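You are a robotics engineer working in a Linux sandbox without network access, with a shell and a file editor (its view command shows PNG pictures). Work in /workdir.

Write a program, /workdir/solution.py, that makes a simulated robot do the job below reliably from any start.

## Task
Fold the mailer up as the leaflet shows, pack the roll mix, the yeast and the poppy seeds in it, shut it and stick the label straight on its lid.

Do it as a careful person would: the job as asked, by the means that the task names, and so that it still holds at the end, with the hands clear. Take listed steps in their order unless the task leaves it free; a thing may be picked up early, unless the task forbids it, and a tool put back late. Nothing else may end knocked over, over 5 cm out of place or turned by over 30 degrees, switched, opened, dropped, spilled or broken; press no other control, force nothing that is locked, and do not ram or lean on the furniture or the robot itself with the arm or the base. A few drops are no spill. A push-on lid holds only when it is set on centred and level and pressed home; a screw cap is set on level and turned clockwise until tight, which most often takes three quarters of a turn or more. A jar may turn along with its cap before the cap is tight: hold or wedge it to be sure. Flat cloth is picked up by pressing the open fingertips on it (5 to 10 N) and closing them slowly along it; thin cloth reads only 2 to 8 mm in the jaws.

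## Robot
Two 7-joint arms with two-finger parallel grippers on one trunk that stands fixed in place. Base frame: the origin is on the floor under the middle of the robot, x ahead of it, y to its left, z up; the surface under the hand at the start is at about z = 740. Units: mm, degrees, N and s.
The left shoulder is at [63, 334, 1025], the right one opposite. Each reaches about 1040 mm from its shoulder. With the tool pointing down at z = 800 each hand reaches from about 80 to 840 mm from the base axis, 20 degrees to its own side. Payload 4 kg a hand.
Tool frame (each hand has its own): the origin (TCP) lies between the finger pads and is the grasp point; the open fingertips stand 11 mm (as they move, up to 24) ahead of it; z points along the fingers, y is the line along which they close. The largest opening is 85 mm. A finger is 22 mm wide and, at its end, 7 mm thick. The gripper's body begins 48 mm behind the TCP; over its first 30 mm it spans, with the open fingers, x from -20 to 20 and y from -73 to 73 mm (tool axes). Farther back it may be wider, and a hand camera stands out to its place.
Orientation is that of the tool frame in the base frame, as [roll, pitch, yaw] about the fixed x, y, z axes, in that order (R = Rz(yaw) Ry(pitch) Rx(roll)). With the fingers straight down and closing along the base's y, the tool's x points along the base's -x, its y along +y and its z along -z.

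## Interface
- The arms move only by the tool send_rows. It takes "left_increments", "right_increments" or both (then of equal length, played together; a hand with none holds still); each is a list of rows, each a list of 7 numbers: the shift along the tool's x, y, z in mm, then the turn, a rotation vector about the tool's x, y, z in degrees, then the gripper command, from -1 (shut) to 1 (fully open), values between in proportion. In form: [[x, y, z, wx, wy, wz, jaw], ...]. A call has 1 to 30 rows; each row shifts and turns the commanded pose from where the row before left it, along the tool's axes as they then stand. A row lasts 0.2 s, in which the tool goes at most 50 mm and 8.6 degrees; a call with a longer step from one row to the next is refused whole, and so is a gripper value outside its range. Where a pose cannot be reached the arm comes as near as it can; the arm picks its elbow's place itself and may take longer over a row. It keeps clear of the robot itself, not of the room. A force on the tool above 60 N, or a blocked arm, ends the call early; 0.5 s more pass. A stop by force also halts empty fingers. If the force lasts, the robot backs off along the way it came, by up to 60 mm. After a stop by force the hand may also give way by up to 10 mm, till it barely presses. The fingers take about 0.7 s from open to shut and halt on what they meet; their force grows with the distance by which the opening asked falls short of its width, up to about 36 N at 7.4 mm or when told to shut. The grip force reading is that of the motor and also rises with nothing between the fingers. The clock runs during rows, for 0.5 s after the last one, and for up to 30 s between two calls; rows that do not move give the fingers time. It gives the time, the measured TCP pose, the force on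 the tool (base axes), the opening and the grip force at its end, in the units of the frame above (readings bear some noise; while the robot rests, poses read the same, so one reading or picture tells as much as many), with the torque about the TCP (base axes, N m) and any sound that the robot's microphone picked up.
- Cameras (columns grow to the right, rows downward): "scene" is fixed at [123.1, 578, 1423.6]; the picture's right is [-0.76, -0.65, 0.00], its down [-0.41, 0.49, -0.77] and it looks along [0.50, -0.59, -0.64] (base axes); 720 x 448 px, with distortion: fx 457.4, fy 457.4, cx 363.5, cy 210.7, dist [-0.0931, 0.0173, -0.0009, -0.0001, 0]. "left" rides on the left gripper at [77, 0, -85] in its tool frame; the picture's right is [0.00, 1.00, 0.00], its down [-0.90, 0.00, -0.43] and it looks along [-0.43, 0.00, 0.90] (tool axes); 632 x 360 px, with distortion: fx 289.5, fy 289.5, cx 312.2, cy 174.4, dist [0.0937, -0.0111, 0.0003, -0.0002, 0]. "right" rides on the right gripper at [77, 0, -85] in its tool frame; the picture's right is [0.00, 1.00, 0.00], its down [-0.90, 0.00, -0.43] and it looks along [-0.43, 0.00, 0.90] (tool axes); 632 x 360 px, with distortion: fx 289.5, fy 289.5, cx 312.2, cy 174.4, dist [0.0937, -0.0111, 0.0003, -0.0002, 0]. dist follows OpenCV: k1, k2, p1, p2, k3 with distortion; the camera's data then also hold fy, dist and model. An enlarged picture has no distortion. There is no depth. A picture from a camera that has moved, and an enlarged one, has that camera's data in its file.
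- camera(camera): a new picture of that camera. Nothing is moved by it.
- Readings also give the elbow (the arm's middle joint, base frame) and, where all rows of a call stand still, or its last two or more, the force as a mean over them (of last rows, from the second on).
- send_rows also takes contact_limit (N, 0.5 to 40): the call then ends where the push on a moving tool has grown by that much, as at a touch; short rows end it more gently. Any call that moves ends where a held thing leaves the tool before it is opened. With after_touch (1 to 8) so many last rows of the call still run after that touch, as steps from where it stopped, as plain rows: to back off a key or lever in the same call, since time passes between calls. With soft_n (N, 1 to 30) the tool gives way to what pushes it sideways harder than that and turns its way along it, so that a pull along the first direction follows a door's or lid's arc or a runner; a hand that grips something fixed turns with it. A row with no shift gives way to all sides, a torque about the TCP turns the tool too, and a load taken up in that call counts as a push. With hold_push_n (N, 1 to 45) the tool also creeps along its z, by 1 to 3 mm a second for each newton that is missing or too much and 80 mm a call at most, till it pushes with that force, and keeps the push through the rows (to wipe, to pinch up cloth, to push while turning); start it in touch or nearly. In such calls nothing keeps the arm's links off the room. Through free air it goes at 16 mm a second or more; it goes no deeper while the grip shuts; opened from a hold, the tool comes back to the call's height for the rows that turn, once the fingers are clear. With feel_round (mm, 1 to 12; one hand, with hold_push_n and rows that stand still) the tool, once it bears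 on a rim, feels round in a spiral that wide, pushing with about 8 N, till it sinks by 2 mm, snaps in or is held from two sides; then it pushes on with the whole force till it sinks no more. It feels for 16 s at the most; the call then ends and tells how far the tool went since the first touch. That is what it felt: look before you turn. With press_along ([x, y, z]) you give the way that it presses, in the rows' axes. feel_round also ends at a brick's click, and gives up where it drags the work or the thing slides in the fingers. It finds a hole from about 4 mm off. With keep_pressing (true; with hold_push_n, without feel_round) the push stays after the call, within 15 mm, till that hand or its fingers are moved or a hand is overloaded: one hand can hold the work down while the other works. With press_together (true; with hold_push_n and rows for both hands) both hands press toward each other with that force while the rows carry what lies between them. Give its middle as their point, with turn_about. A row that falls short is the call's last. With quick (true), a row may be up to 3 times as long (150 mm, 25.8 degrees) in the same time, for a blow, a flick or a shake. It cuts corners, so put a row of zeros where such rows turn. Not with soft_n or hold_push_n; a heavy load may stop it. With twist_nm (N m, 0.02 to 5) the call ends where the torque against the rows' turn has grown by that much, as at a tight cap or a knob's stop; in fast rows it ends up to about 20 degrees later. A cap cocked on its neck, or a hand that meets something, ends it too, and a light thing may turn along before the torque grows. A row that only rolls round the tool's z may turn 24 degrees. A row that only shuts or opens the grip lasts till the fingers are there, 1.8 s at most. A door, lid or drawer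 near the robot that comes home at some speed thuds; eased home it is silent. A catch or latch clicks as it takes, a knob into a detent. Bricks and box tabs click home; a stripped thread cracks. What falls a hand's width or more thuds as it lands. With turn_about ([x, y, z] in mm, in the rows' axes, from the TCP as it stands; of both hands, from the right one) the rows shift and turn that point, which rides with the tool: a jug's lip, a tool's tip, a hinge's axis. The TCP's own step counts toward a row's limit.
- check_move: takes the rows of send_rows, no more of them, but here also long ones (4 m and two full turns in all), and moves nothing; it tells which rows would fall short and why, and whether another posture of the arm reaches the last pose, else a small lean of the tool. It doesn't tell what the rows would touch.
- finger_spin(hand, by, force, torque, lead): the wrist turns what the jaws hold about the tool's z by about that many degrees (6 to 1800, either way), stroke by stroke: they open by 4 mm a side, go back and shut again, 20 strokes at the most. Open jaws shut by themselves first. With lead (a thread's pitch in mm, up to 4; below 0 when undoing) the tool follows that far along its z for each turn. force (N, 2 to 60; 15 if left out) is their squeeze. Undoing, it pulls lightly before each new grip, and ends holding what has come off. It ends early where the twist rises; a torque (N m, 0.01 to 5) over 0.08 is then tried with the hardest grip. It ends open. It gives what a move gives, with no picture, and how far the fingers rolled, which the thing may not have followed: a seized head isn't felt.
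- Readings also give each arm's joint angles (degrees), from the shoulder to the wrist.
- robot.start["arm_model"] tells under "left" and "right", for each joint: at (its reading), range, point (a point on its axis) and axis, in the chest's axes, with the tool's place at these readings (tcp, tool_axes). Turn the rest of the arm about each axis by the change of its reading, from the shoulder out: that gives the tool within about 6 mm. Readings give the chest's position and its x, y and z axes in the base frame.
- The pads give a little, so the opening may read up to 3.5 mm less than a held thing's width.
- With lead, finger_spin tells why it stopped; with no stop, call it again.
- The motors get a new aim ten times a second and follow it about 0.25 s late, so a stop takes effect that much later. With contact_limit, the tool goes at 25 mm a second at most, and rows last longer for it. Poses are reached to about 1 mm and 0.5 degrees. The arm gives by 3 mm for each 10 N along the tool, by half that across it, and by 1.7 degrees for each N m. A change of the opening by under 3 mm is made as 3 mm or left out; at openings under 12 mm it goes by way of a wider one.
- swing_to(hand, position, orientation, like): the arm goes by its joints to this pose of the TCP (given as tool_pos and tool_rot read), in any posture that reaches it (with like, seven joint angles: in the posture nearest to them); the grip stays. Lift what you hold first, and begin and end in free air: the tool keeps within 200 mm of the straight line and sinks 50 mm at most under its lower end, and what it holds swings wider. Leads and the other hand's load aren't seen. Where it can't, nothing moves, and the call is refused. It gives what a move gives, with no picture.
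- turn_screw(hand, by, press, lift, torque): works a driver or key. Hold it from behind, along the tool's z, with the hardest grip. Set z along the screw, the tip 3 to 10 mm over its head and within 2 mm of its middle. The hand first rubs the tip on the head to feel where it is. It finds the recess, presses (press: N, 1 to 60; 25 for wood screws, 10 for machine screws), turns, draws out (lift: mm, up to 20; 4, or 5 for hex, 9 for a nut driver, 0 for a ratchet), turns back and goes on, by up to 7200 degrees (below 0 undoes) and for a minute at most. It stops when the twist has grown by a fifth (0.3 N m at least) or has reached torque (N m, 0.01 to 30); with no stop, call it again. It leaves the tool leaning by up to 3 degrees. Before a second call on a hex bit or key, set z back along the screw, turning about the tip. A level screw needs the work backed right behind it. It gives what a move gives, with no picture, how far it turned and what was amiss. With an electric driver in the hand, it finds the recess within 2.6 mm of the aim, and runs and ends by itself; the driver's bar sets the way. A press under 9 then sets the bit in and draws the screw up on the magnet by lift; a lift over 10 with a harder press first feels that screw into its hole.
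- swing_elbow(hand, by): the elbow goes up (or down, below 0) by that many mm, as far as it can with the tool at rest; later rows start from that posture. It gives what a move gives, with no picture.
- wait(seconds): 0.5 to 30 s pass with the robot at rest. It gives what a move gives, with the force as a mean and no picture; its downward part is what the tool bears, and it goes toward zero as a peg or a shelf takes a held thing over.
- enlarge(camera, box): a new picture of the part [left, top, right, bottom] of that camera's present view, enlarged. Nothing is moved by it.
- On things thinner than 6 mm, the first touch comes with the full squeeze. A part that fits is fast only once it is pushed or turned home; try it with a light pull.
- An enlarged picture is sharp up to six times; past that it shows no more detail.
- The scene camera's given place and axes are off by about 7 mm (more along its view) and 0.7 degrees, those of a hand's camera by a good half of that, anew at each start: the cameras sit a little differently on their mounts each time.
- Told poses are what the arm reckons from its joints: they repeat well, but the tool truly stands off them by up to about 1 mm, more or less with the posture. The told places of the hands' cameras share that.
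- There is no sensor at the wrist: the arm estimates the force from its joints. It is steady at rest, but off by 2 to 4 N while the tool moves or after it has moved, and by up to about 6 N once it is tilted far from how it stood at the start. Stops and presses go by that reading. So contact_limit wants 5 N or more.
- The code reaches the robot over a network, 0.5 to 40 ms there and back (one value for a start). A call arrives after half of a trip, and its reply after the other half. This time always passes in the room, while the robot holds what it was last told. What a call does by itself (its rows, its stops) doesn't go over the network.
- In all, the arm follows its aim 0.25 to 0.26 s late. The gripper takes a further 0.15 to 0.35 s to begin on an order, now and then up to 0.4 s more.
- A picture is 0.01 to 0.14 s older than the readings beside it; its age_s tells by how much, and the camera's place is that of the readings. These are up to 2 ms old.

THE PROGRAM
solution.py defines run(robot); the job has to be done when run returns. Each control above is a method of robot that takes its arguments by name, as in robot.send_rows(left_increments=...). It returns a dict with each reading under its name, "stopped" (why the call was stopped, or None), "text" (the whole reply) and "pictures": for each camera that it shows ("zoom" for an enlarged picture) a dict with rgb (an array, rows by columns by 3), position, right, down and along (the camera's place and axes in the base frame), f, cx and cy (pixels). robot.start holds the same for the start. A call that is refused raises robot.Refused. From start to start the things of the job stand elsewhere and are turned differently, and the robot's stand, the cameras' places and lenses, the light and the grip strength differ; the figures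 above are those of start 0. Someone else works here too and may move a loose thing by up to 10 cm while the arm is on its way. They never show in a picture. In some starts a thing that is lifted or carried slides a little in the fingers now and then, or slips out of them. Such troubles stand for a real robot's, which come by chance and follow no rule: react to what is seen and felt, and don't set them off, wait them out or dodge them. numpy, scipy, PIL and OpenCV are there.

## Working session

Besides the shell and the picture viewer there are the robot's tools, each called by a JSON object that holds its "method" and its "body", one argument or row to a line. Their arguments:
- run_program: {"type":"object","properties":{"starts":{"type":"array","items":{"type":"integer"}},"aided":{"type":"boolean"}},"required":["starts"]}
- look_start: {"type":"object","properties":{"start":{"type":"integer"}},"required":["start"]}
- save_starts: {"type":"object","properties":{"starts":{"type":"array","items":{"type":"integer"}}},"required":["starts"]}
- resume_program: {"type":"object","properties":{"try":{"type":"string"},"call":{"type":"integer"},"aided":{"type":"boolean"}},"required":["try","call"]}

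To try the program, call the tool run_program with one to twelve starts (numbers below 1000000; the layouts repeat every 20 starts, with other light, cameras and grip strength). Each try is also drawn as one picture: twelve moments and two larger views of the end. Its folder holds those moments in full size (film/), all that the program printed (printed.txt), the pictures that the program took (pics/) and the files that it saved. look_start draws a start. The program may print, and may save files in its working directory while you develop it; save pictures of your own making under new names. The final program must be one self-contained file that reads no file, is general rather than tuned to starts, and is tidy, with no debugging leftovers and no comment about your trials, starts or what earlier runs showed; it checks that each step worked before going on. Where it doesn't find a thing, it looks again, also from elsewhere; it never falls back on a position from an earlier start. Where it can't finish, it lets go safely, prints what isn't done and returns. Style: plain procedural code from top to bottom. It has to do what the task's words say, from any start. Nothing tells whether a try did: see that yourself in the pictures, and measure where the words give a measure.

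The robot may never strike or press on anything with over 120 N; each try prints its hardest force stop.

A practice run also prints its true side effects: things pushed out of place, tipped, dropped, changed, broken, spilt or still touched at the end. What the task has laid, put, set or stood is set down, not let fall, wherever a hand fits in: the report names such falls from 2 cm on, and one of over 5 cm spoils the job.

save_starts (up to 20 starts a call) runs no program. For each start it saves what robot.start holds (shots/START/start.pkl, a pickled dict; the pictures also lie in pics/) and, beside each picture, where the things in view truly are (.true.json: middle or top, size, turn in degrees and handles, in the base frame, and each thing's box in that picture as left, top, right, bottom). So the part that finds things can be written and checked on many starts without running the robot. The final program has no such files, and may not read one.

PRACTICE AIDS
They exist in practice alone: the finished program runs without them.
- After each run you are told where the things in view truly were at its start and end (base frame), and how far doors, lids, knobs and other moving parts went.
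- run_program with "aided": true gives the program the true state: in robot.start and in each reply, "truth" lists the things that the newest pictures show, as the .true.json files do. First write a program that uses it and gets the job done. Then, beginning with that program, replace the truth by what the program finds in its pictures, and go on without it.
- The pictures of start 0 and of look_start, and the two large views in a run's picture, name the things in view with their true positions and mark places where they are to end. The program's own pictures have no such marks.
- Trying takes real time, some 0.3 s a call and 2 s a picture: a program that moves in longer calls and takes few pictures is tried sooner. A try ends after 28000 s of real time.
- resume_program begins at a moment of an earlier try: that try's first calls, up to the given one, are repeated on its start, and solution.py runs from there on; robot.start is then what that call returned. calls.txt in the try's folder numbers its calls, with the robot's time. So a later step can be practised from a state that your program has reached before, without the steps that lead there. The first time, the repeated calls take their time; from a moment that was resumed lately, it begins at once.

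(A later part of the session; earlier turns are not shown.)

{"method": "run_program", "body": {
  "starts": [221,223,224,227,228,229,230,232]
}}

```text
start 221: the program ran to its end; ended at 2061 s after 1251 calls; force stops 0; side effects: none; picture: runs/066_start221/film.png
truly, at the start (base frame, mm): mailer middle [401.0, 102.0, 741.0], turned -104.0 degrees; roll mix middle [614.0, 396.0, 756.0], turned -65.0 degrees; mailer inside top [405.0, 101.0, 743.0], turned -104.0 degrees; yeast middle [407.0, 440.0, 750.0], turned -83.0 degrees; poppy seeds middle [559.0, 270.0, 750.0], turned 98.0 degrees; label middle [534.0, -235.0, 815.0], turned -78.0 degrees; mailer right wall top middle [363.0, -53.0, 741.0], turned to 0.0 degrees (shut 90.0, open 0.0); mailer right outer wall middle [370.0, -21.0, 741.0], turned to -0.0 degrees (shut 90.0, open 0.0); mailer right inner wall middle [355.0, -84.0, 741.0], turned to 0.0 degrees (shut 90.0, open 0.0); mailer right back ear middle [456.0, -36.0, 741.0], turned to 0.0 degrees (shut 90.0, open 0.0); mailer right front ear middle [288.0, 5.0, 741.0], turned to -0.0 degrees (shut 90.0, open 0.0); mailer back wall middle [486.0, 81.0, 741.0], turned to -0.0 degrees (shut 90.0, open 0.0); mailer right lid wing middle [546.0, -45.0, 741.0], turned to 0.0 degrees (shut 90.0, open 0.0); mailer front wall middle [315.0, 123.0, 741.0], turned to 0.0 degrees (shut 90.0, open 0.0); mailer left inner wall middle [446.0, 289.0, 741.0], turned to 0.0 degrees (shut 90.0, open 0.0); mailer left wall top middle [439.0, 258.0, 741.0], turned to 0.0 degrees (shut 90.0, open 0.0)
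truly, at the end (base frame, mm): label middle [560.0, 130.0, 799.0], turned -94.0 degrees; label feeder middle [568.0, -228.0, 777.0], turned -78.0 degrees; mailer right wall top middle [554.0, 60.0, 799.0], turned to 90.5 degrees (shut 90.0, open 0.0); mailer left wall top middle [572.0, 250.0, 800.0], turned to 89.8 degrees (shut 90.0, open 0.0); mailer right outer wall middle [553.0, 57.0, 771.0], turned to 89.5 degrees (shut 90.0, open 0.0); mailer left outer wall middle [572.0, 253.0, 771.0], turned to 89.5 degrees (shut 90.0, open 0.0); mailer right inner wall middle [554.0, 64.0, 771.0], turned to 88.8 degrees (shut 90.0, open 0.0); mailer right lid wing middle [555.0, 70.0, 776.0], turned to 95.6 degrees (shut 90.0, open 0.0); mailer left inner wall middle [572.0, 246.0, 771.0], turned to 89.5 degrees (shut 90.0, open 0.0); mailer left lid wing middle [572.0, 239.0, 776.0], turned to 95.5 degrees (shut 90.0, open 0.0); mailer lid middle [564.0, 155.0, 797.0], turned to 91.5 degrees (shut 90.0, open 0.0); mailer front wall middle [504.0, 161.0, 770.0], turned to 89.4 degrees (shut 90.0, open 0.0); mailer tuck flap middle [507.0, 160.0, 769.0], turned to 88.0 degrees (shut 90.0, open 0.0)
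truly, parts that move: mailer right wall top turns from 90 (shut) to 0 (open) degrees: 0 at the start, -2.7 to 93.2 on the way, 90.5 at the end; mailer right outer wall turns from 90 (shut) to 0 (open) degrees: -0 at the start, -0 to 92 on the way, 89.5 at the end; mailer right inner wall turns from 90 (shut) to 0 (open) degrees: 0 at the start, 0 to 138.4 on the way, 88.8 at the end; mailer right back ear turns from 90 (shut) to 0 (open) degrees: 0 at the start, -57.5 to 124.1 on the way, 89.5 at the end; mailer right front ear turns from 90 (shut) to 0 (open) degrees: -0 at the start, -40.8 to 125.2 on the way, 89.5 at the end; mailer back wall turns from 90 (shut) to 0 (open) degrees: -0 at the start, -0 to 155.9 on the way, 90.8 at the end; mailer right lid wing turns from 90 (shut) to 0 (open) degrees: 0 at the start, -0.6 to 160.7 on the way, 95.6 at the end; mailer front wall turns from 90 (shut) to 0 (open) degrees: 0 at the start, 0 to 151.4 on the way, 89.4 at the end
Could not fold up and lock the right side: maximum recursion depth exceeded.
The mailer is folded, packed, shut and labelled.

start 223: the program ran to its end; ended at 1379 s after 767 calls; force stops 0; side effects: none; picture: runs/066_start223/film.png
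truly, at the start (base frame, mm): mailer middle [429.0, 58.0, 741.0], turned -78.0 degrees; roll mix middle [552.0, 302.0, 756.0], turned 164.0 degrees; mailer inside top [433.0, 59.0, 743.0], turned -78.0 degrees; yeast middle [526.0, 396.0, 750.0], turned -22.0 degrees; poppy seeds middle [552.0, 484.0, 750.0], turned -125.0 degrees; label middle [650.0, -226.0, 815.0], turned -122.0 degrees; mailer right outer wall middle [455.0, -67.0, 741.0], turned to -0.0 degrees (shut 90.0, open 0.0); mailer right wall top middle [462.0, -99.0, 741.0], turned to 0.0 degrees (shut 90.0, open 0.0); mailer right inner wall middle [468.0, -130.0, 741.0], turned to 0.0 degrees (shut 90.0, open 0.0); mailer right front ear middle [369.0, -78.0, 741.0], turned to -0.0 degrees (shut 90.0, open 0.0); mailer right back ear middle [539.0, -43.0, 741.0], turned to 0.0 degrees (shut 90.0, open 0.0); mailer front wall middle [343.0, 40.0, 741.0], turned to 0.0 degrees (shut 90.0, open 0.0); mailer back wall middle [516.0, 76.0, 741.0], turned to -0.0 degrees (shut 90.0, open 0.0); mailer left inner wall middle [391.0, 245.0, 741.0], turned to 0.0 degrees (shut 90.0, open 0.0); mailer right lid wing middle [623.0, -13.0, 741.0], turned to 0.0 degrees (shut 90.0, open 0.0); mailer left wall top middle [397.0, 214.0, 741.0], turned to 0.0 degrees (shut 90.0, open 0.0)
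truly, at the end (base frame, mm): label middle [564.0, 152.0, 799.0], turned -88.0 degrees; mailer left wall top middle [560.0, 273.0, 800.0], turned to 87.7 degrees (shut 90.0, open 0.0); mailer right wall top middle [564.0, 82.0, 800.0], turned to 82.1 degrees (shut 90.0, open 0.0); mailer left outer wall middle [560.0, 276.0, 771.0], turned to 89.5 degrees (shut 90.0, open 0.0); mailer right outer wall middle [564.0, 79.0, 771.0], turned to 89.6 degrees (shut 90.0, open 0.0); mailer left inner wall middle [560.0, 269.0, 771.0], turned to 91.6 degrees (shut 90.0, open 0.0); mailer right inner wall middle [564.0, 86.0, 772.0], turned to 97.1 degrees (shut 90.0, open 0.0); mailer right lid wing middle [564.0, 93.0, 776.0], turned to 95.6 degrees (shut 90.0, open 0.0); label feeder middle [681.0, -245.0, 777.0], turned -122.0 degrees; mailer front wall middle [503.0, 176.0, 770.0], turned to 89.6 degrees (shut 90.0, open 0.0); mailer tuck flap middle [506.0, 176.0, 769.0], turned to 88.0 degrees (shut 90.0, open 0.0); mailer lid middle [563.0, 178.0, 797.0], turned to 91.5 degrees (shut 90.0, open 0.0)
truly, parts that move: mailer right outer wall turns from 90 (shut) to 0 (open) degrees: -0 at the start, -0.2 to 90.6 on the way, 89.6 at the end; mailer right wall top turns from 90 (shut) to 0 (open) degrees: 0 at the start, -2.4 to 84.3 on the way, 82.1 at the end; mailer right inner wall turns from 90 (shut) to 0 (open) degrees: 0 at the start, 0 to 140.3 on the way, 97.1 at the end; mailer right front ear turns from 90 (shut) to 0 (open) degrees: -0 at the start, -37.2 to 123 on the way, 89.5 at the end; mailer right back ear turns from 90 (shut) to 0 (open) degrees: 0 at the start, -58.9 to 122.8 on the way, 89.5 at the end; mailer front wall turns from 90 (shut)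 to 0 (open) degrees: 0 at the start, 0 to 150.7 on the way, 89.6 at the end; mailer back wall turns from 90 (shut) to 0 (open) degrees: -0 at the start, -0 to 156.3 on the way, 90.8 at the end; mailer left inner wall turns from 90 (shut) to 0 (open) degrees: 0 at the start, 0 to 140.7 on the way, 91.6 at the end
The mailer is folded, packed, shut and labelled.

start 224: the program ran to its end; ended at 1349 s after 762 calls; force stops 1, the hardest at 60 N; side effects: none; picture: runs/066_start224/film.png
truly, at the start (base frame, mm): mailer middle [376.0, 89.0, 741.0], turned -101.0 degrees; roll mix middle [542.0, 251.0, 756.0], turned -22.0 degrees; mailer inside top [380.0, 88.0, 743.0], turned -101.0 degrees; yeast middle [374.0, 412.0, 750.0], turned 85.0 degrees; poppy seeds middle [495.0, 410.0, 750.0], turned 29.0 degrees; label middle [435.0, -354.0, 815.0], turned -78.0 degrees; mailer right lid wing middle [529.0, -50.0, 741.0], turned to 0.0 degrees (shut 90.0, open 0.0); mailer right back ear middle [439.0, -46.0, 741.0], turned to 0.0 degrees (shut 90.0, open 0.0); mailer lid middle [548.0, 57.0, 741.0], turned to -0.0 degrees (shut 90.0, open 0.0); mailer tuck flap middle [629.0, 41.0, 741.0], turned to -0.0 degrees (shut 90.0, open 0.0); mailer back wall middle [463.0, 73.0, 741.0], turned to -0.0 degrees (shut 90.0, open 0.0); roll kit leaflet middle [798.0, -7.0, 873.0], turned -88.0 degrees; mailer right wall top middle [347.0, -68.0, 741.0], turned to 0.0 degrees (shut 90.0, open 0.0); mailer right outer wall middle [353.0, -36.0, 741.0], turned to -0.0 degrees (shut 90.0, open 0.0); mailer right inner wall middle [341.0, -99.0, 741.0], turned to 0.0 degrees (shut 90.0, open 0.0); mailer left inner wall middle [412.0, 277.0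, 741.0], turned to 0.0 degrees (shut 90.0, open 0.0)
truly, at the end (base frame, mm): label middle [559.0, 37.0, 799.0], turned -95.0 degrees; label feeder middle [470.0, -346.0, 777.0], turned -78.0 degrees; mailer right wall top middle [554.0, -36.0, 800.0], turned to 87.2 degrees (shut 90.0, open 0.0); mailer left wall top middle [569.0, 154.0, 800.0], turned to 89.1 degrees (shut 90.0, open 0.0); mailer right outer wall middle [554.0, -39.0, 771.0], turned to 89.5 degrees (shut 90.0, open 0.0); mailer left outer wall middle [569.0, 158.0, 771.0], turned to 89.5 degrees (shut 90.0, open 0.0); mailer right inner wall middle [555.0, -32.0, 771.0], turned to 92.1 degrees (shut 90.0, open 0.0); mailer right lid wing middle [556.0, -25.0, 776.0], turned to 96.2 degrees (shut 90.0, open 0.0); mailer left inner wall middle [568.0, 151.0, 771.0], turned to 90.2 degrees (shut 90.0, open 0.0); mailer left lid wing middle [568.0, 144.0, 776.0], turned to 96.7 degrees (shut 90.0, open 0.0); mailer lid middle [562.0, 59.0, 797.0], turned to 91.5 degrees (shut 90.0, open 0.0); mailer front wall middle [502.0, 64.0, 770.0], turned to 89.6 degrees (shut 90.0, open 0.0); mailer tuck flap middle [505.0, 64.0, 769.0], turned to 88.0 degrees (shut 90.0, open 0.0)
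truly, parts that move: mailer right lid wing turns from 90 (shut) to 0 (open) degrees: 0 at the start, -0.4 to 162.1 on the way, 96.2 at the end; mailer right back ear turns from 90 (shut) to 0 (open) degrees: 0 at the start, -66.5 to 119.4 on the way, 89.5 at the end; mailer lid turns from 90 (shut) to 0 (open) degrees: -0 at the start, -5.6 to 91.5 on the way, 91.5 at the end; mailer tuck flap turns from 90 (shut) to 0 (open) degrees: -0 at the start, -0.2 to 120 on the way, 88 at the end; mailer back wall turns from 90 (shut) to 0 (open) degrees: -0 at the start, -0 to 158.9 on the way, 90.8 at the end; mailer right wall top turns from 90 (shut) to 0 (open) degrees: 0 at the start, -3.2 to 89.6 on the way, 87.2 at the end; mailer right outer wall turns from 90 (shut) to 0 (open) degrees: -0 at the start, -0.2 to 90.5 on the way, 89.5 at the end; mailer right inner wall turns from 90 (shut) to 0 (open) degrees: 0 at the start, 0 to 139.3 on the way, 92.1 at the end
Could not break the creases of the front and back walls: an arm was stopped: stopped in row 3 (right hand): the force on the tool passed its limit at 60 N (the readings are from after the stop); the commanded pose is now the measured one.
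The mailer is folded, packed, shut and labelled.

start 227: the program ran to its end; ended at 1289 s after 729 calls; force stops 0; side effects: none; picture: runs/066_start227/film.png
truly, at the start (base frame, mm): mailer middle [509.0, -124.0, 741.0], turned -95.0 degrees; roll mix middle [707.0, 158.0, 756.0], turned 92.0 degrees; mailer inside top [513.0, -124.0, 743.0], turned -95.0 degrees; yeast middle [423.0, 126.0, 750.0], turned -47.0 degrees; poppy seeds middle [525.0, 281.0, 750.0], turned 145.0 degrees; label middle [567.0, -449.0, 815.0], turned -55.0 degrees; mailer left inner wall middle [527.0, 67.0, 741.0], turned to 0.0 degrees (shut 90.0, open 0.0); mailer left wall top middle [524.0, 36.0, 741.0], turned to 0.0 degrees (shut 90.0, open 0.0); mailer left outer wall middle [521.0, 3.0, 741.0], turned to -0.0 degrees (shut 90.0, open 0.0); mailer left front ear middle [434.0, 5.0, 741.0], turned to -0.0 degrees (shut 90.0, open 0.0); mailer right outer wall middle [497.0, -251.0, 741.0], turned to -0.0 degrees (shut 90.0, open 0.0); mailer right wall top middle [494.0, -283.0, 741.0], turned to 0.0 degrees (shut 90.0, open 0.0); mailer left back ear middle [606.0, -11.0, 741.0], turned to 0.0 degrees (shut 90.0, open 0.0); mailer right inner wall middle [491.0, -314.0, 741.0], turned to 0.0 degrees (shut 90.0, open 0.0); mailer right front ear middle [411.0, -236.0, 741.0], turned to -0.0 degrees (shut 90.0, open 0.0); mailer right back ear middle [584.0, -252.0, 741.0], turned to 0.0 degrees (shut 90.0, open 0.0)
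truly, at the end (base frame, mm): label middle [563.0, 42.0, 799.0], turned -93.0 degrees; label feeder middle [596.0, -429.0, 777.0], turned -55.0 degrees; mailer left wall top middle [565.0, 162.0, 800.0], turned to 84.8 degrees (shut 90.0, open 0.0); mailer right wall top middle [557.0, -28.0, 800.0], turned to 79.9 degrees (shut 90.0, open 0.0); mailer left outer wall middle [565.0, 165.0, 771.0], turned to 89.5 degrees (shut 90.0, open 0.0); mailer right outer wall middle [557.0, -32.0, 771.0], turned to 89.6 degrees (shut 90.0, open 0.0); mailer left inner wall middle [565.0, 158.0, 772.0], turned to 94.5 degrees (shut 90.0, open 0.0); mailer right inner wall middle [557.0, -25.0, 772.0], turned to 99.3 degrees (shut 90.0, open 0.0); mailer right lid wing middle [558.0, -18.0, 776.0], turned to 95.2 degrees (shut 90.0, open 0.0); mailer front wall middle [502.0, 69.0, 770.0], turned to 89.4 degrees (shut 90.0, open 0.0); mailer lid middle [562.0, 67.0, 797.0], turned to 91.5 degrees (shut 90.0, open 0.0); mailer tuck flap middle [505.0, 69.0, 769.0], turned to 88.0 degrees (shut 90.0, open 0.0)
truly, parts that move: mailer left inner wall turns from 90 (shut) to 0 (open) degrees: 0 at the start, 0 to 140.5 on the way, 94.5 at the end; mailer left wall top turns from 90 (shut) to 0 (open) degrees: 0 at the start, -2.7 to 86.2 on the way, 84.8 at the end; mailer left outer wall turns from 90 (shut) to 0 (open) degrees: -0 at the start, -0 to 90.5 on the way, 89.5 at the end; mailer left front ear turns from 90 (shut) to 0 (open) degrees: -0 at the start, -32.4 to 126.8 on the way, 89.5 at the end; mailer right outer wall turns from 90 (shut) to 0 (open) degrees: -0 at the start, -0.1 to 90.5 on the way, 89.6 at the end; mailer right wall top turns from 90 (shut)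 to 0 (open) degrees: 0 at the start, -3.1 to 80.4 on the way, 79.9 at the end; mailer left back ear turns from 90 (shut) to 0 (open) degrees: 0 at the start, -63.4 to 126.4 on the way, 89.5 at the end; mailer right inner wall turns from 90 (shut) to 0 (open) degrees: 0 at the start, 0 to 140.2 on the way, 99.3 at the end
The mailer is folded, packed, shut and labelled.

start 228: the program ran to its end; ended at 758 s after 445 calls; force stops 0; side effects: none; picture: runs/066_start228/film.png
truly, at the start (base frame, mm): mailer middle [541.0, 52.0, 741.0], turned 141.0 degrees; roll mix middle [550.0, 260.0, 756.0], turned -107.0 degrees; mailer inside top [539.0, 49.0, 743.0], turned 141.0 degrees; yeast middle [423.0, 306.0, 750.0], turned 62.0 degrees; poppy seeds middle [513.0, 451.0, 750.0], turned -94.0 degrees; label middle [474.0, -325.0, 815.0], turned -91.0 degrees; mailer lid middle [433.0, -84.0, 741.0], turned to -0.0 degrees (shut 90.0, open 0.0); mailer tuck flap middle [381.0, -149.0, 741.0], turned to -0.0 degrees (shut 90.0, open 0.0); mailer left lid wing middle [516.0, -153.0, 741.0], turned to 0.0 degrees (shut 90.0, open 0.0); mailer right front ear middle [501.0, 195.0, 741.0], turned to -0.0 degrees (shut 90.0, open 0.0); mailer back wall middle [486.0, -17.0, 741.0], turned to -0.0 degrees (shut 90.0, open 0.0); mailer right inner wall middle [392.0, 172.0, 741.0], turned to 0.0 degrees (shut 90.0, open 0.0); mailer right wall top middle [416.0, 152.0, 741.0], turned to 0.0 degrees (shut 90.0, open 0.0); mailer right lid wing middle [347.0, -18.0, 741.0], turned to 0.0 degrees (shut 90.0, open 0.0); mailer left back ear middle [582.0, -91.0, 741.0], turned to 0.0 degrees (shut 90.0, open 0.0); mailer right outer wall middle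 [442.0, 132.0, 741.0], turned to -0.0 degrees (shut 90.0, open 0.0)
truly, at the end (base frame, mm): mailer middle [414.0, 11.0, 741.0], turned -97.0 degrees; roll mix middle [573.0, 310.0, 756.0], turned -107.0 degrees; mailer inside top [418.0, 10.0, 743.0], turned -97.0 degrees; yeast middle [420.0, 324.0, 750.0], turned 62.0 degrees; poppy seeds middle [513.0, 451.0, 750.0], turned -94.0 degrees; label middle [474.0, -325.0, 815.0], turned -91.0 degrees; label feeder middle [509.0, -326.0, 777.0], turned -91.0 degrees; mailer right lid wing middle [473.0, -106.0, 857.0], turned to 0.2 degrees (shut 90.0, open 0.0); mailer left lid wing middle [499.0, 109.0, 857.0], turned to 0.0 degrees (shut 90.0, open 0.0); mailer left inner wall middle [437.0, 201.0, 742.0], turned to 0.5 degrees (shut 90.0, open 0.0); mailer right inner wall middle [391.0, -180.0, 742.0], turned to 0.1 degrees (shut 90.0, open 0.0); mailer left wall top middle [433.0, 169.0, 742.0], turned to 0.9 degrees (shut 90.0, open 0.0); mailer left front ear middle [390.0, 117.0, 771.0], turned to 71.8 degrees (shut 90.0, open 0.0); mailer right wall top middle [395.0, -148.0, 742.0], turned to -0.1 degrees (shut 90.0, open 0.0); mailer right back ear middle [439.0, -97.0, 772.0], turned to 70.8 degrees (shut 90.0, open 0.0); mailer left outer wall middle [429.0, 137.0, 742.0], turned to 0.0 degrees (shut 90.0, open 0.0)
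truly, parts that move: mailer lid turns from 90 (shut) to 0 (open) degrees: -0 at the start, -0.6 to 7.8 on the way, 0.6 at the end; mailer tuck flap turns from 90 (shut) to 0 (open) degrees: -0 at the start, -0 to -0 on the way, 0 at the end; mailer left lid wing turns from 90 (shut) to 0 (open) degrees: 0 at the start, 0 to 0 on the way, 0 at the end; mailer right front ear turns from 90 (shut) to 0 (open) degrees: -0 at the start, -33.6 to 0.1 on the way, -15 at the end; mailer back wall turns from 90 (shut) to 0 (open) degrees: -0 at the start, -0 to 157.5 on the way, 83 at the end; mailer right inner wall turns from 90 (shut) to 0 (open) degrees: 0 at the start, 0 to 1.5 on the way, 0.1 at the end; mailer right wall top turns from 90 (shut) to 0 (open) degrees: 0 at the start, -0.2 to 1.7 on the way, -0.1 at the end; mailer right lid wing turns from 90 (shut) to 0 (open) degrees: 0 at the start, 0 to 0.3 on the way, 0.2 at the end
Could not break the creases of the front and back walls: the mailer is not seen.
Could not fold in the right ears: the right hand cannot reach a pose.
Could not fold in the right ears: the right hand cannot reach a pose.
Could not fold in the right ears: the right hand cannot reach a pose.
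Could not fold in the right ears: the right hand cannot reach a pose.
Not done: fold in the right ears; fold up and lock the right side; make room on the left; fold up and lock the left side; pack the roll mix; pack the yeast; pack the poppy seeds; fold the left wing; fold the tuck flap; fold the right wing; shut the lid; bring the box into place for the label; lay the label on the lid; press the label on straight.

start 229: the program ran to its end; ended at 1358 s after 770 calls; force stops 0; side effects: none; picture: runs/066_start229/film.png
truly, at the start (base frame, mm): mailer middle [370.0, 5.0, 741.0], turned -107.0 degrees; roll mix middle [694.0, 278.0, 756.0], turned 95.0 degrees; mailer inside top [374.0, 4.0, 743.0], turned -107.0 degrees; yeast middle [493.0, 349.0, 750.0], turned 39.0 degrees; poppy seeds middle [566.0, 160.0, 750.0], turned 180.0 degrees; label middle [443.0, -317.0, 815.0], turned -74.0 degrees; mailer right lid wing middle [505.0, -151.0, 741.0], turned to 0.0 degrees (shut 90.0, open 0.0); label feeder middle [478.0, -307.0, 777.0], turned -74.0 degrees; mailer right back ear middle [416.0, -136.0, 741.0], turned to 0.0 degrees (shut 90.0, open 0.0); mailer lid middle [536.0, -47.0, 741.0], turned to -0.0 degrees (shut 90.0, open 0.0); mailer tuck flap middle [615.0, -72.0, 741.0], turned to -0.0 degrees (shut 90.0, open 0.0); mailer left inner wall middle [428.0, 188.0, 741.0], turned to 0.0 degrees (shut 90.0, open 0.0); mailer back wall middle [454.0, -21.0, 741.0], turned to -0.0 degrees (shut 90.0, open 0.0); mailer left wall top middle [418.0, 158.0, 741.0], turned to 0.0 degrees (shut 90.0, open 0.0); mailer right outer wall middle [332.0, -116.0, 741.0], turned to -0.0 degrees (shut 90.0, open 0.0); mailer right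 wall top middle [322.0, -147.0, 741.0], turned to 0.0 degrees (shut 90.0, open 0.0)
truly, at the end (base frame, mm): label middle [554.0, 48.0, 799.0], turned -94.0 degrees; label feeder middle [478.0, -307.0, 777.0], turned -74.0 degrees; mailer right wall top middle [552.0, -24.0, 800.0], turned to 85.1 degrees (shut 90.0, open 0.0); mailer left wall top middle [569.0, 165.0, 799.0], turned to 90.8 degrees (shut 90.0, open 0.0); mailer right outer wall middle [551.0, -28.0, 771.0], turned to 89.5 degrees (shut 90.0, open 0.0); mailer left outer wall middle [569.0, 169.0, 771.0], turned to 89.5 degrees (shut 90.0, open 0.0); mailer right inner wall middle [552.0, -20.0, 772.0], turned to 94.1 degrees (shut 90.0, open 0.0); mailer right lid wing middle [553.0, -14.0, 776.0], turned to 96.3 degrees (shut 90.0, open 0.0); mailer left inner wall middle [568.0, 162.0, 771.0], turned to 88.4 degrees (shut 90.0, open 0.0); mailer left lid wing middle [568.0, 155.0, 776.0], turned to 96.6 degrees (shut 90.0, open 0.0); mailer lid middle [561.0, 71.0, 797.0], turned to 91.5 degrees (shut 90.0, open 0.0); mailer front wall middle [501.0, 76.0, 770.0], turned to 89.6 degrees (shut 90.0, open 0.0); mailer tuck flap middle [504.0, 76.0, 769.0], turned to 88.0 degrees (shut 90.0, open 0.0)
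truly, parts that move: mailer right lid wing turns from 90 (shut) to 0 (open) degrees: 0 at the start, -0.2 to 162.3 on the way, 96.3 at the end; mailer right back ear turns from 90 (shut) to 0 (open) degrees: 0 at the start, -61.8 to 121.1 on the way, 89.5 at the end; mailer lid turns from 90 (shut) to 0 (open) degrees: -0 at the start, -5.4 to 91.5 on the way, 91.5 at the end; mailer tuck flap turns from 90 (shut) to 0 (open) degrees: -0 at the start, -0 to 119.5 on the way, 88 at the end; mailer left inner wall turns from 90 (shut) to 0 (open) degrees: 0 at the start, 0 to 140.8 on the way, 88.4 at the end; mailer back wall turns from 90 (shut) to 0 (open) degrees: -0 at the start, -0 to 157.3 on the way, 90.8 at the end; mailer left wall top turns from 90 (shut) to 0 (open) degrees: 0 at the start, -2.9 to 92.2 on the way, 90.8 at the end; mailer right outer wall turns from 90 (shut) to 0 (open) degrees: -0 at the start, -0.1 to 90.5 on the way, 89.5 at the end
The mailer is folded, packed, shut and labelled.

start 230: the program ran to its end; ended at 1311 s after 737 calls; force stops 0; side effects: none; picture: runs/066_start230/film.png
truly, at the start (base frame, mm): mailer middle [358.0, -98.0, 741.0], turned -71.0 degrees; roll mix middle [605.0, 129.0, 756.0], turned 175.0 degrees; mailer inside top [362.0, -96.0, 743.0], turned -71.0 degrees; yeast middle [352.0, 286.0, 750.0], turned 120.0 degrees; poppy seeds middle [405.0, 187.0, 750.0], turned -3.0 degrees; label middle [550.0, -365.0, 815.0], turned -73.0 degrees; mailer left lid wing middle [489.0, 62.0, 741.0], turned to 0.0 degrees (shut 90.0, open 0.0); label feeder middle [583.0, -355.0, 777.0], turned -73.0 degrees; mailer left back ear middle [401.0, 45.0, 741.0], turned to 0.0 degrees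 (shut 90.0, open 0.0); mailer right back ear middle [479.0, -184.0, 741.0], turned to 0.0 degrees (shut 90.0, open 0.0); mailer right inner wall middle [420.0, -279.0, 741.0], turned to 0.0 degrees (shut 90.0, open 0.0); mailer right wall top middle [410.0, -249.0, 741.0], turned to 0.0 degrees (shut 90.0, open 0.0); mailer right outer wall middle [400.0, -218.0, 741.0], turned to -0.0 degrees (shut 90.0, open 0.0); mailer tuck flap middle [602.0, -14.0, 741.0], turned to -0.0 degrees (shut 90.0, open 0.0); mailer right lid wing middle [560.0, -143.0, 741.0], turned to 0.0 degrees (shut 90.0, open 0.0); mailer lid middle [523.0, -41.0, 741.0], turned to -0.0 degrees (shut 90.0, open 0.0)
truly, at the end (base frame, mm): label middle [557.0, 51.0, 799.0], turned -88.0 degrees; label feeder middle [584.0, -355.0, 777.0], turned -73.0 degrees; mailer left wall top middle [557.0, 170.0, 800.0], turned to 80.8 degrees (shut 90.0, open 0.0); mailer right wall top middle [563.0, -20.0, 800.0], turned to 87.0 degrees (shut 90.0, open 0.0); mailer left outer wall middle [557.0, 174.0, 771.0], turned to 89.6 degrees (shut 90.0, open 0.0); mailer right outer wall middle [563.0, -23.0, 771.0], turned to 89.5 degrees (shut 90.0, open 0.0); mailer left inner wall middle [557.0, 167.0, 772.0], turned to 98.4 degrees (shut 90.0, open 0.0); mailer right inner wall middle [563.0, -16.0, 771.0], turned to 92.3 degrees (shut 90.0, open 0.0); mailer right lid wing middle [563.0, -10.0, 776.0], turned to 95.0 degrees (shut 90.0, open 0.0); mailer left lid wing middle [558.0, 160.0, 776.0], turned to 94.9 degrees (shut 90.0, open 0.0); mailer front wall middle [501.0, 74.0, 770.0], turned to 89.4 degrees (shut 90.0, open 0.0); mailer tuck flap middle [504.0, 74.0, 769.0], turned to 88.0 degrees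 (shut 90.0, open 0.0); mailer lid middle [561.0, 75.0, 797.0], turned to 91.5 degrees (shut 90.0, open 0.0)
truly, parts that move: mailer left lid wing turns from 90 (shut) to 0 (open) degrees: 0 at the start, 0 to 159.8 on the way, 94.9 at the end; mailer left back ear turns from 90 (shut) to 0 (open) degrees: 0 at the start, -61 to 122.1 on the way, 89.5 at the end; mailer right back ear turns from 90 (shut) to 0 (open) degrees: 0 at the start, -61 to 121.2 on the way, 89.5 at the end; mailer right inner wall turns from 90 (shut) to 0 (open) degrees: 0 at the start, 0 to 140.1 on the way, 92.3 at the end; mailer right wall top turns from 90 (shut) to 0 (open) degrees: 0 at the start, -3 to 88.1 on the way, 87 at the end; mailer right outer wall turns from 90 (shut) to 0 (open) degrees: -0 at the start, -0.1 to 90.5 on the way, 89.5 at the end; mailer tuck flap turns from 90 (shut) to 0 (open) degrees: -0 at the start, -0 to 120.5 on the way, 88 at the end; mailer right lid wing turns from 90 (shut) to 0 (open) degrees: 0 at the start, -0.3 to 160 on the way, 95 at the end
The mailer is folded, packed, shut and labelled.

start 232: the program ran to its end; ended at 1340 s after 739 calls; force stops 0; side effects: none; picture: runs/066_start232/film.png
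truly, at the start (base frame, mm): mailer middle [373.0, 236.0, 741.0], turned -106.0 degrees; roll mix middle [683.0, 452.0, 756.0], turned -106.0 degrees; mailer inside top [377.0, 235.0, 743.0], turned -106.0 degrees; yeast middle [511.0, 572.0, 750.0], turned -141.0 degrees; poppy seeds middle [713.0, 295.0, 750.0], turned -115.0 degrees; label middle [505.0, -227.0, 815.0], turned -64.0 degrees; mailer right inner wall middle [322.0, 51.0, 741.0], turned to 0.0 degrees (shut 90.0, open 0.0); mailer right wall top middle [330.0, 82.0, 741.0], turned to 0.0 degrees (shut 90.0, open 0.0); mailer right back ear middle [424.0, 96.0, 741.0], turned to 0.0 degrees (shut 90.0, open 0.0); mailer right outer wall middle [339.0, 113.0, 741.0], turned to -0.0 degrees (shut 90.0, open 0.0); mailer right lid wing middle [513.0, 85.0, 741.0], turned to 0.0 degrees (shut 90.0, open 0.0); mailer right front ear middle [257.0, 143.0, 741.0], turned to -0.0 degrees (shut 90.0, open 0.0); mailer back wall middle [458.0, 212.0, 741.0], turned to -0.0 degrees (shut 90.0, open 0.0); mailer lid middle [541.0, 189.0, 741.0], turned to -0.0 degrees (shut 90.0, open 0.0); mailer front wall middle [288.0, 259.0, 741.0], turned to 0.0 degrees (shut 90.0, open 0.0); label feeder middle [536.0, -211.0, 777.0], turned -64.0 degrees
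truly, at the end (base frame, mm): label middle [558.0, 156.0, 799.0], turned -89.0 degrees; label feeder middle [536.0, -211.0, 777.0], turned -64.0 degrees; mailer left wall top middle [558.0, 272.0, 800.0], turned to 86.1 degrees (shut 90.0, open 0.0); mailer right wall top middle [562.0, 82.0, 800.0], turned to 88.8 degrees (shut 90.0, open 0.0); mailer left outer wall middle [558.0, 275.0, 771.0], turned to 89.5 degrees (shut 90.0, open 0.0); mailer right outer wall middle [562.0, 78.0, 771.0], turned to 89.5 degrees (shut 90.0, open 0.0); mailer left inner wall middle [558.0, 268.0, 771.0], turned to 93.2 degrees (shut 90.0, open 0.0); mailer right inner wall middle [562.0, 85.0, 771.0], turned to 90.5 degrees (shut 90.0, open 0.0); mailer right lid wing middle [562.0, 91.0, 776.0], turned to 94.4 degrees (shut 90.0, open 0.0); mailer front wall middle [501.0, 175.0, 770.0], turned to 89.6 degrees (shut 90.0, open 0.0); mailer tuck flap middle [504.0, 176.0, 769.0], turned to 88.0 degrees (shut 90.0, open 0.0); mailer lid middle [561.0, 177.0, 797.0], turned to 91.5 degrees (shut 90.0, open 0.0)
truly, parts that move: mailer right inner wall turns from 90 (shut) to 0 (open) degrees: 0 at the start, 0 to 140.5 on the way, 90.5 at the end; mailer right wall top turns from 90 (shut) to 0 (open) degrees: 0 at the start, -3.2 to 91.7 on the way, 88.8 at the end; mailer right back ear turns from 90 (shut) to 0 (open) degrees: 0 at the start, -62.5 to 120.2 on the way, 89.5 at the end; mailer right outer wall turns from 90 (shut) to 0 (open) degrees: -0 at the start, -0.2 to 90.5 on the way, 89.5 at the end; mailer right lid wing turns from 90 (shut) to 0 (open) degrees: 0 at the start, 0 to 159.2 on the way, 94.4 at the end; mailer right front ear turns from 90 (shut)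 to 0 (open) degrees: -0 at the start, -37.9 to 122.2 on the way, 89.5 at the end; mailer back wall turns from 90 (shut) to 0 (open) degrees: -0 at the start, -0 to 157.3 on the way, 90.8 at the end; mailer lid turns from 90 (shut) to 0 (open) degrees: -0 at the start, -5.1 to 91.5 on the way, 91.5 at the end
The mailer is folded, packed, shut and labelled.
```

```bash
cd /workdir; ls runs/066_start228; head -5 runs/066_start228/calls.txt | cut -c1-250; grep -n -i "reach\|short" runs/066_start228/calls.txt | cut -c1-260 | head -20; echo; grep -n -i "reach\|short" runs/066_start221/calls.txt | cut -c1-260 | head -8; grep -c -i "reach\|short" runs/066_*/calls.txt
```

```text
calls.txt
film
film.png
pics
printed.txt
solution.py
1 12.6 s swing_to
2 13.5 s send_rows
3 13.5 s camera
4 19.1 s swing_to
5 20.0 s send_rows

runs/066_start221/calls.txt:0
runs/066_start223/calls.txt:0
runs/066_start224/calls.txt:0
runs/066_start227/calls.txt:0
runs/066_start228/calls.txt:0
runs/066_start229/calls.txt:0
runs/066_start230/calls.txt:0
runs/066_start232/calls.txt:0
```

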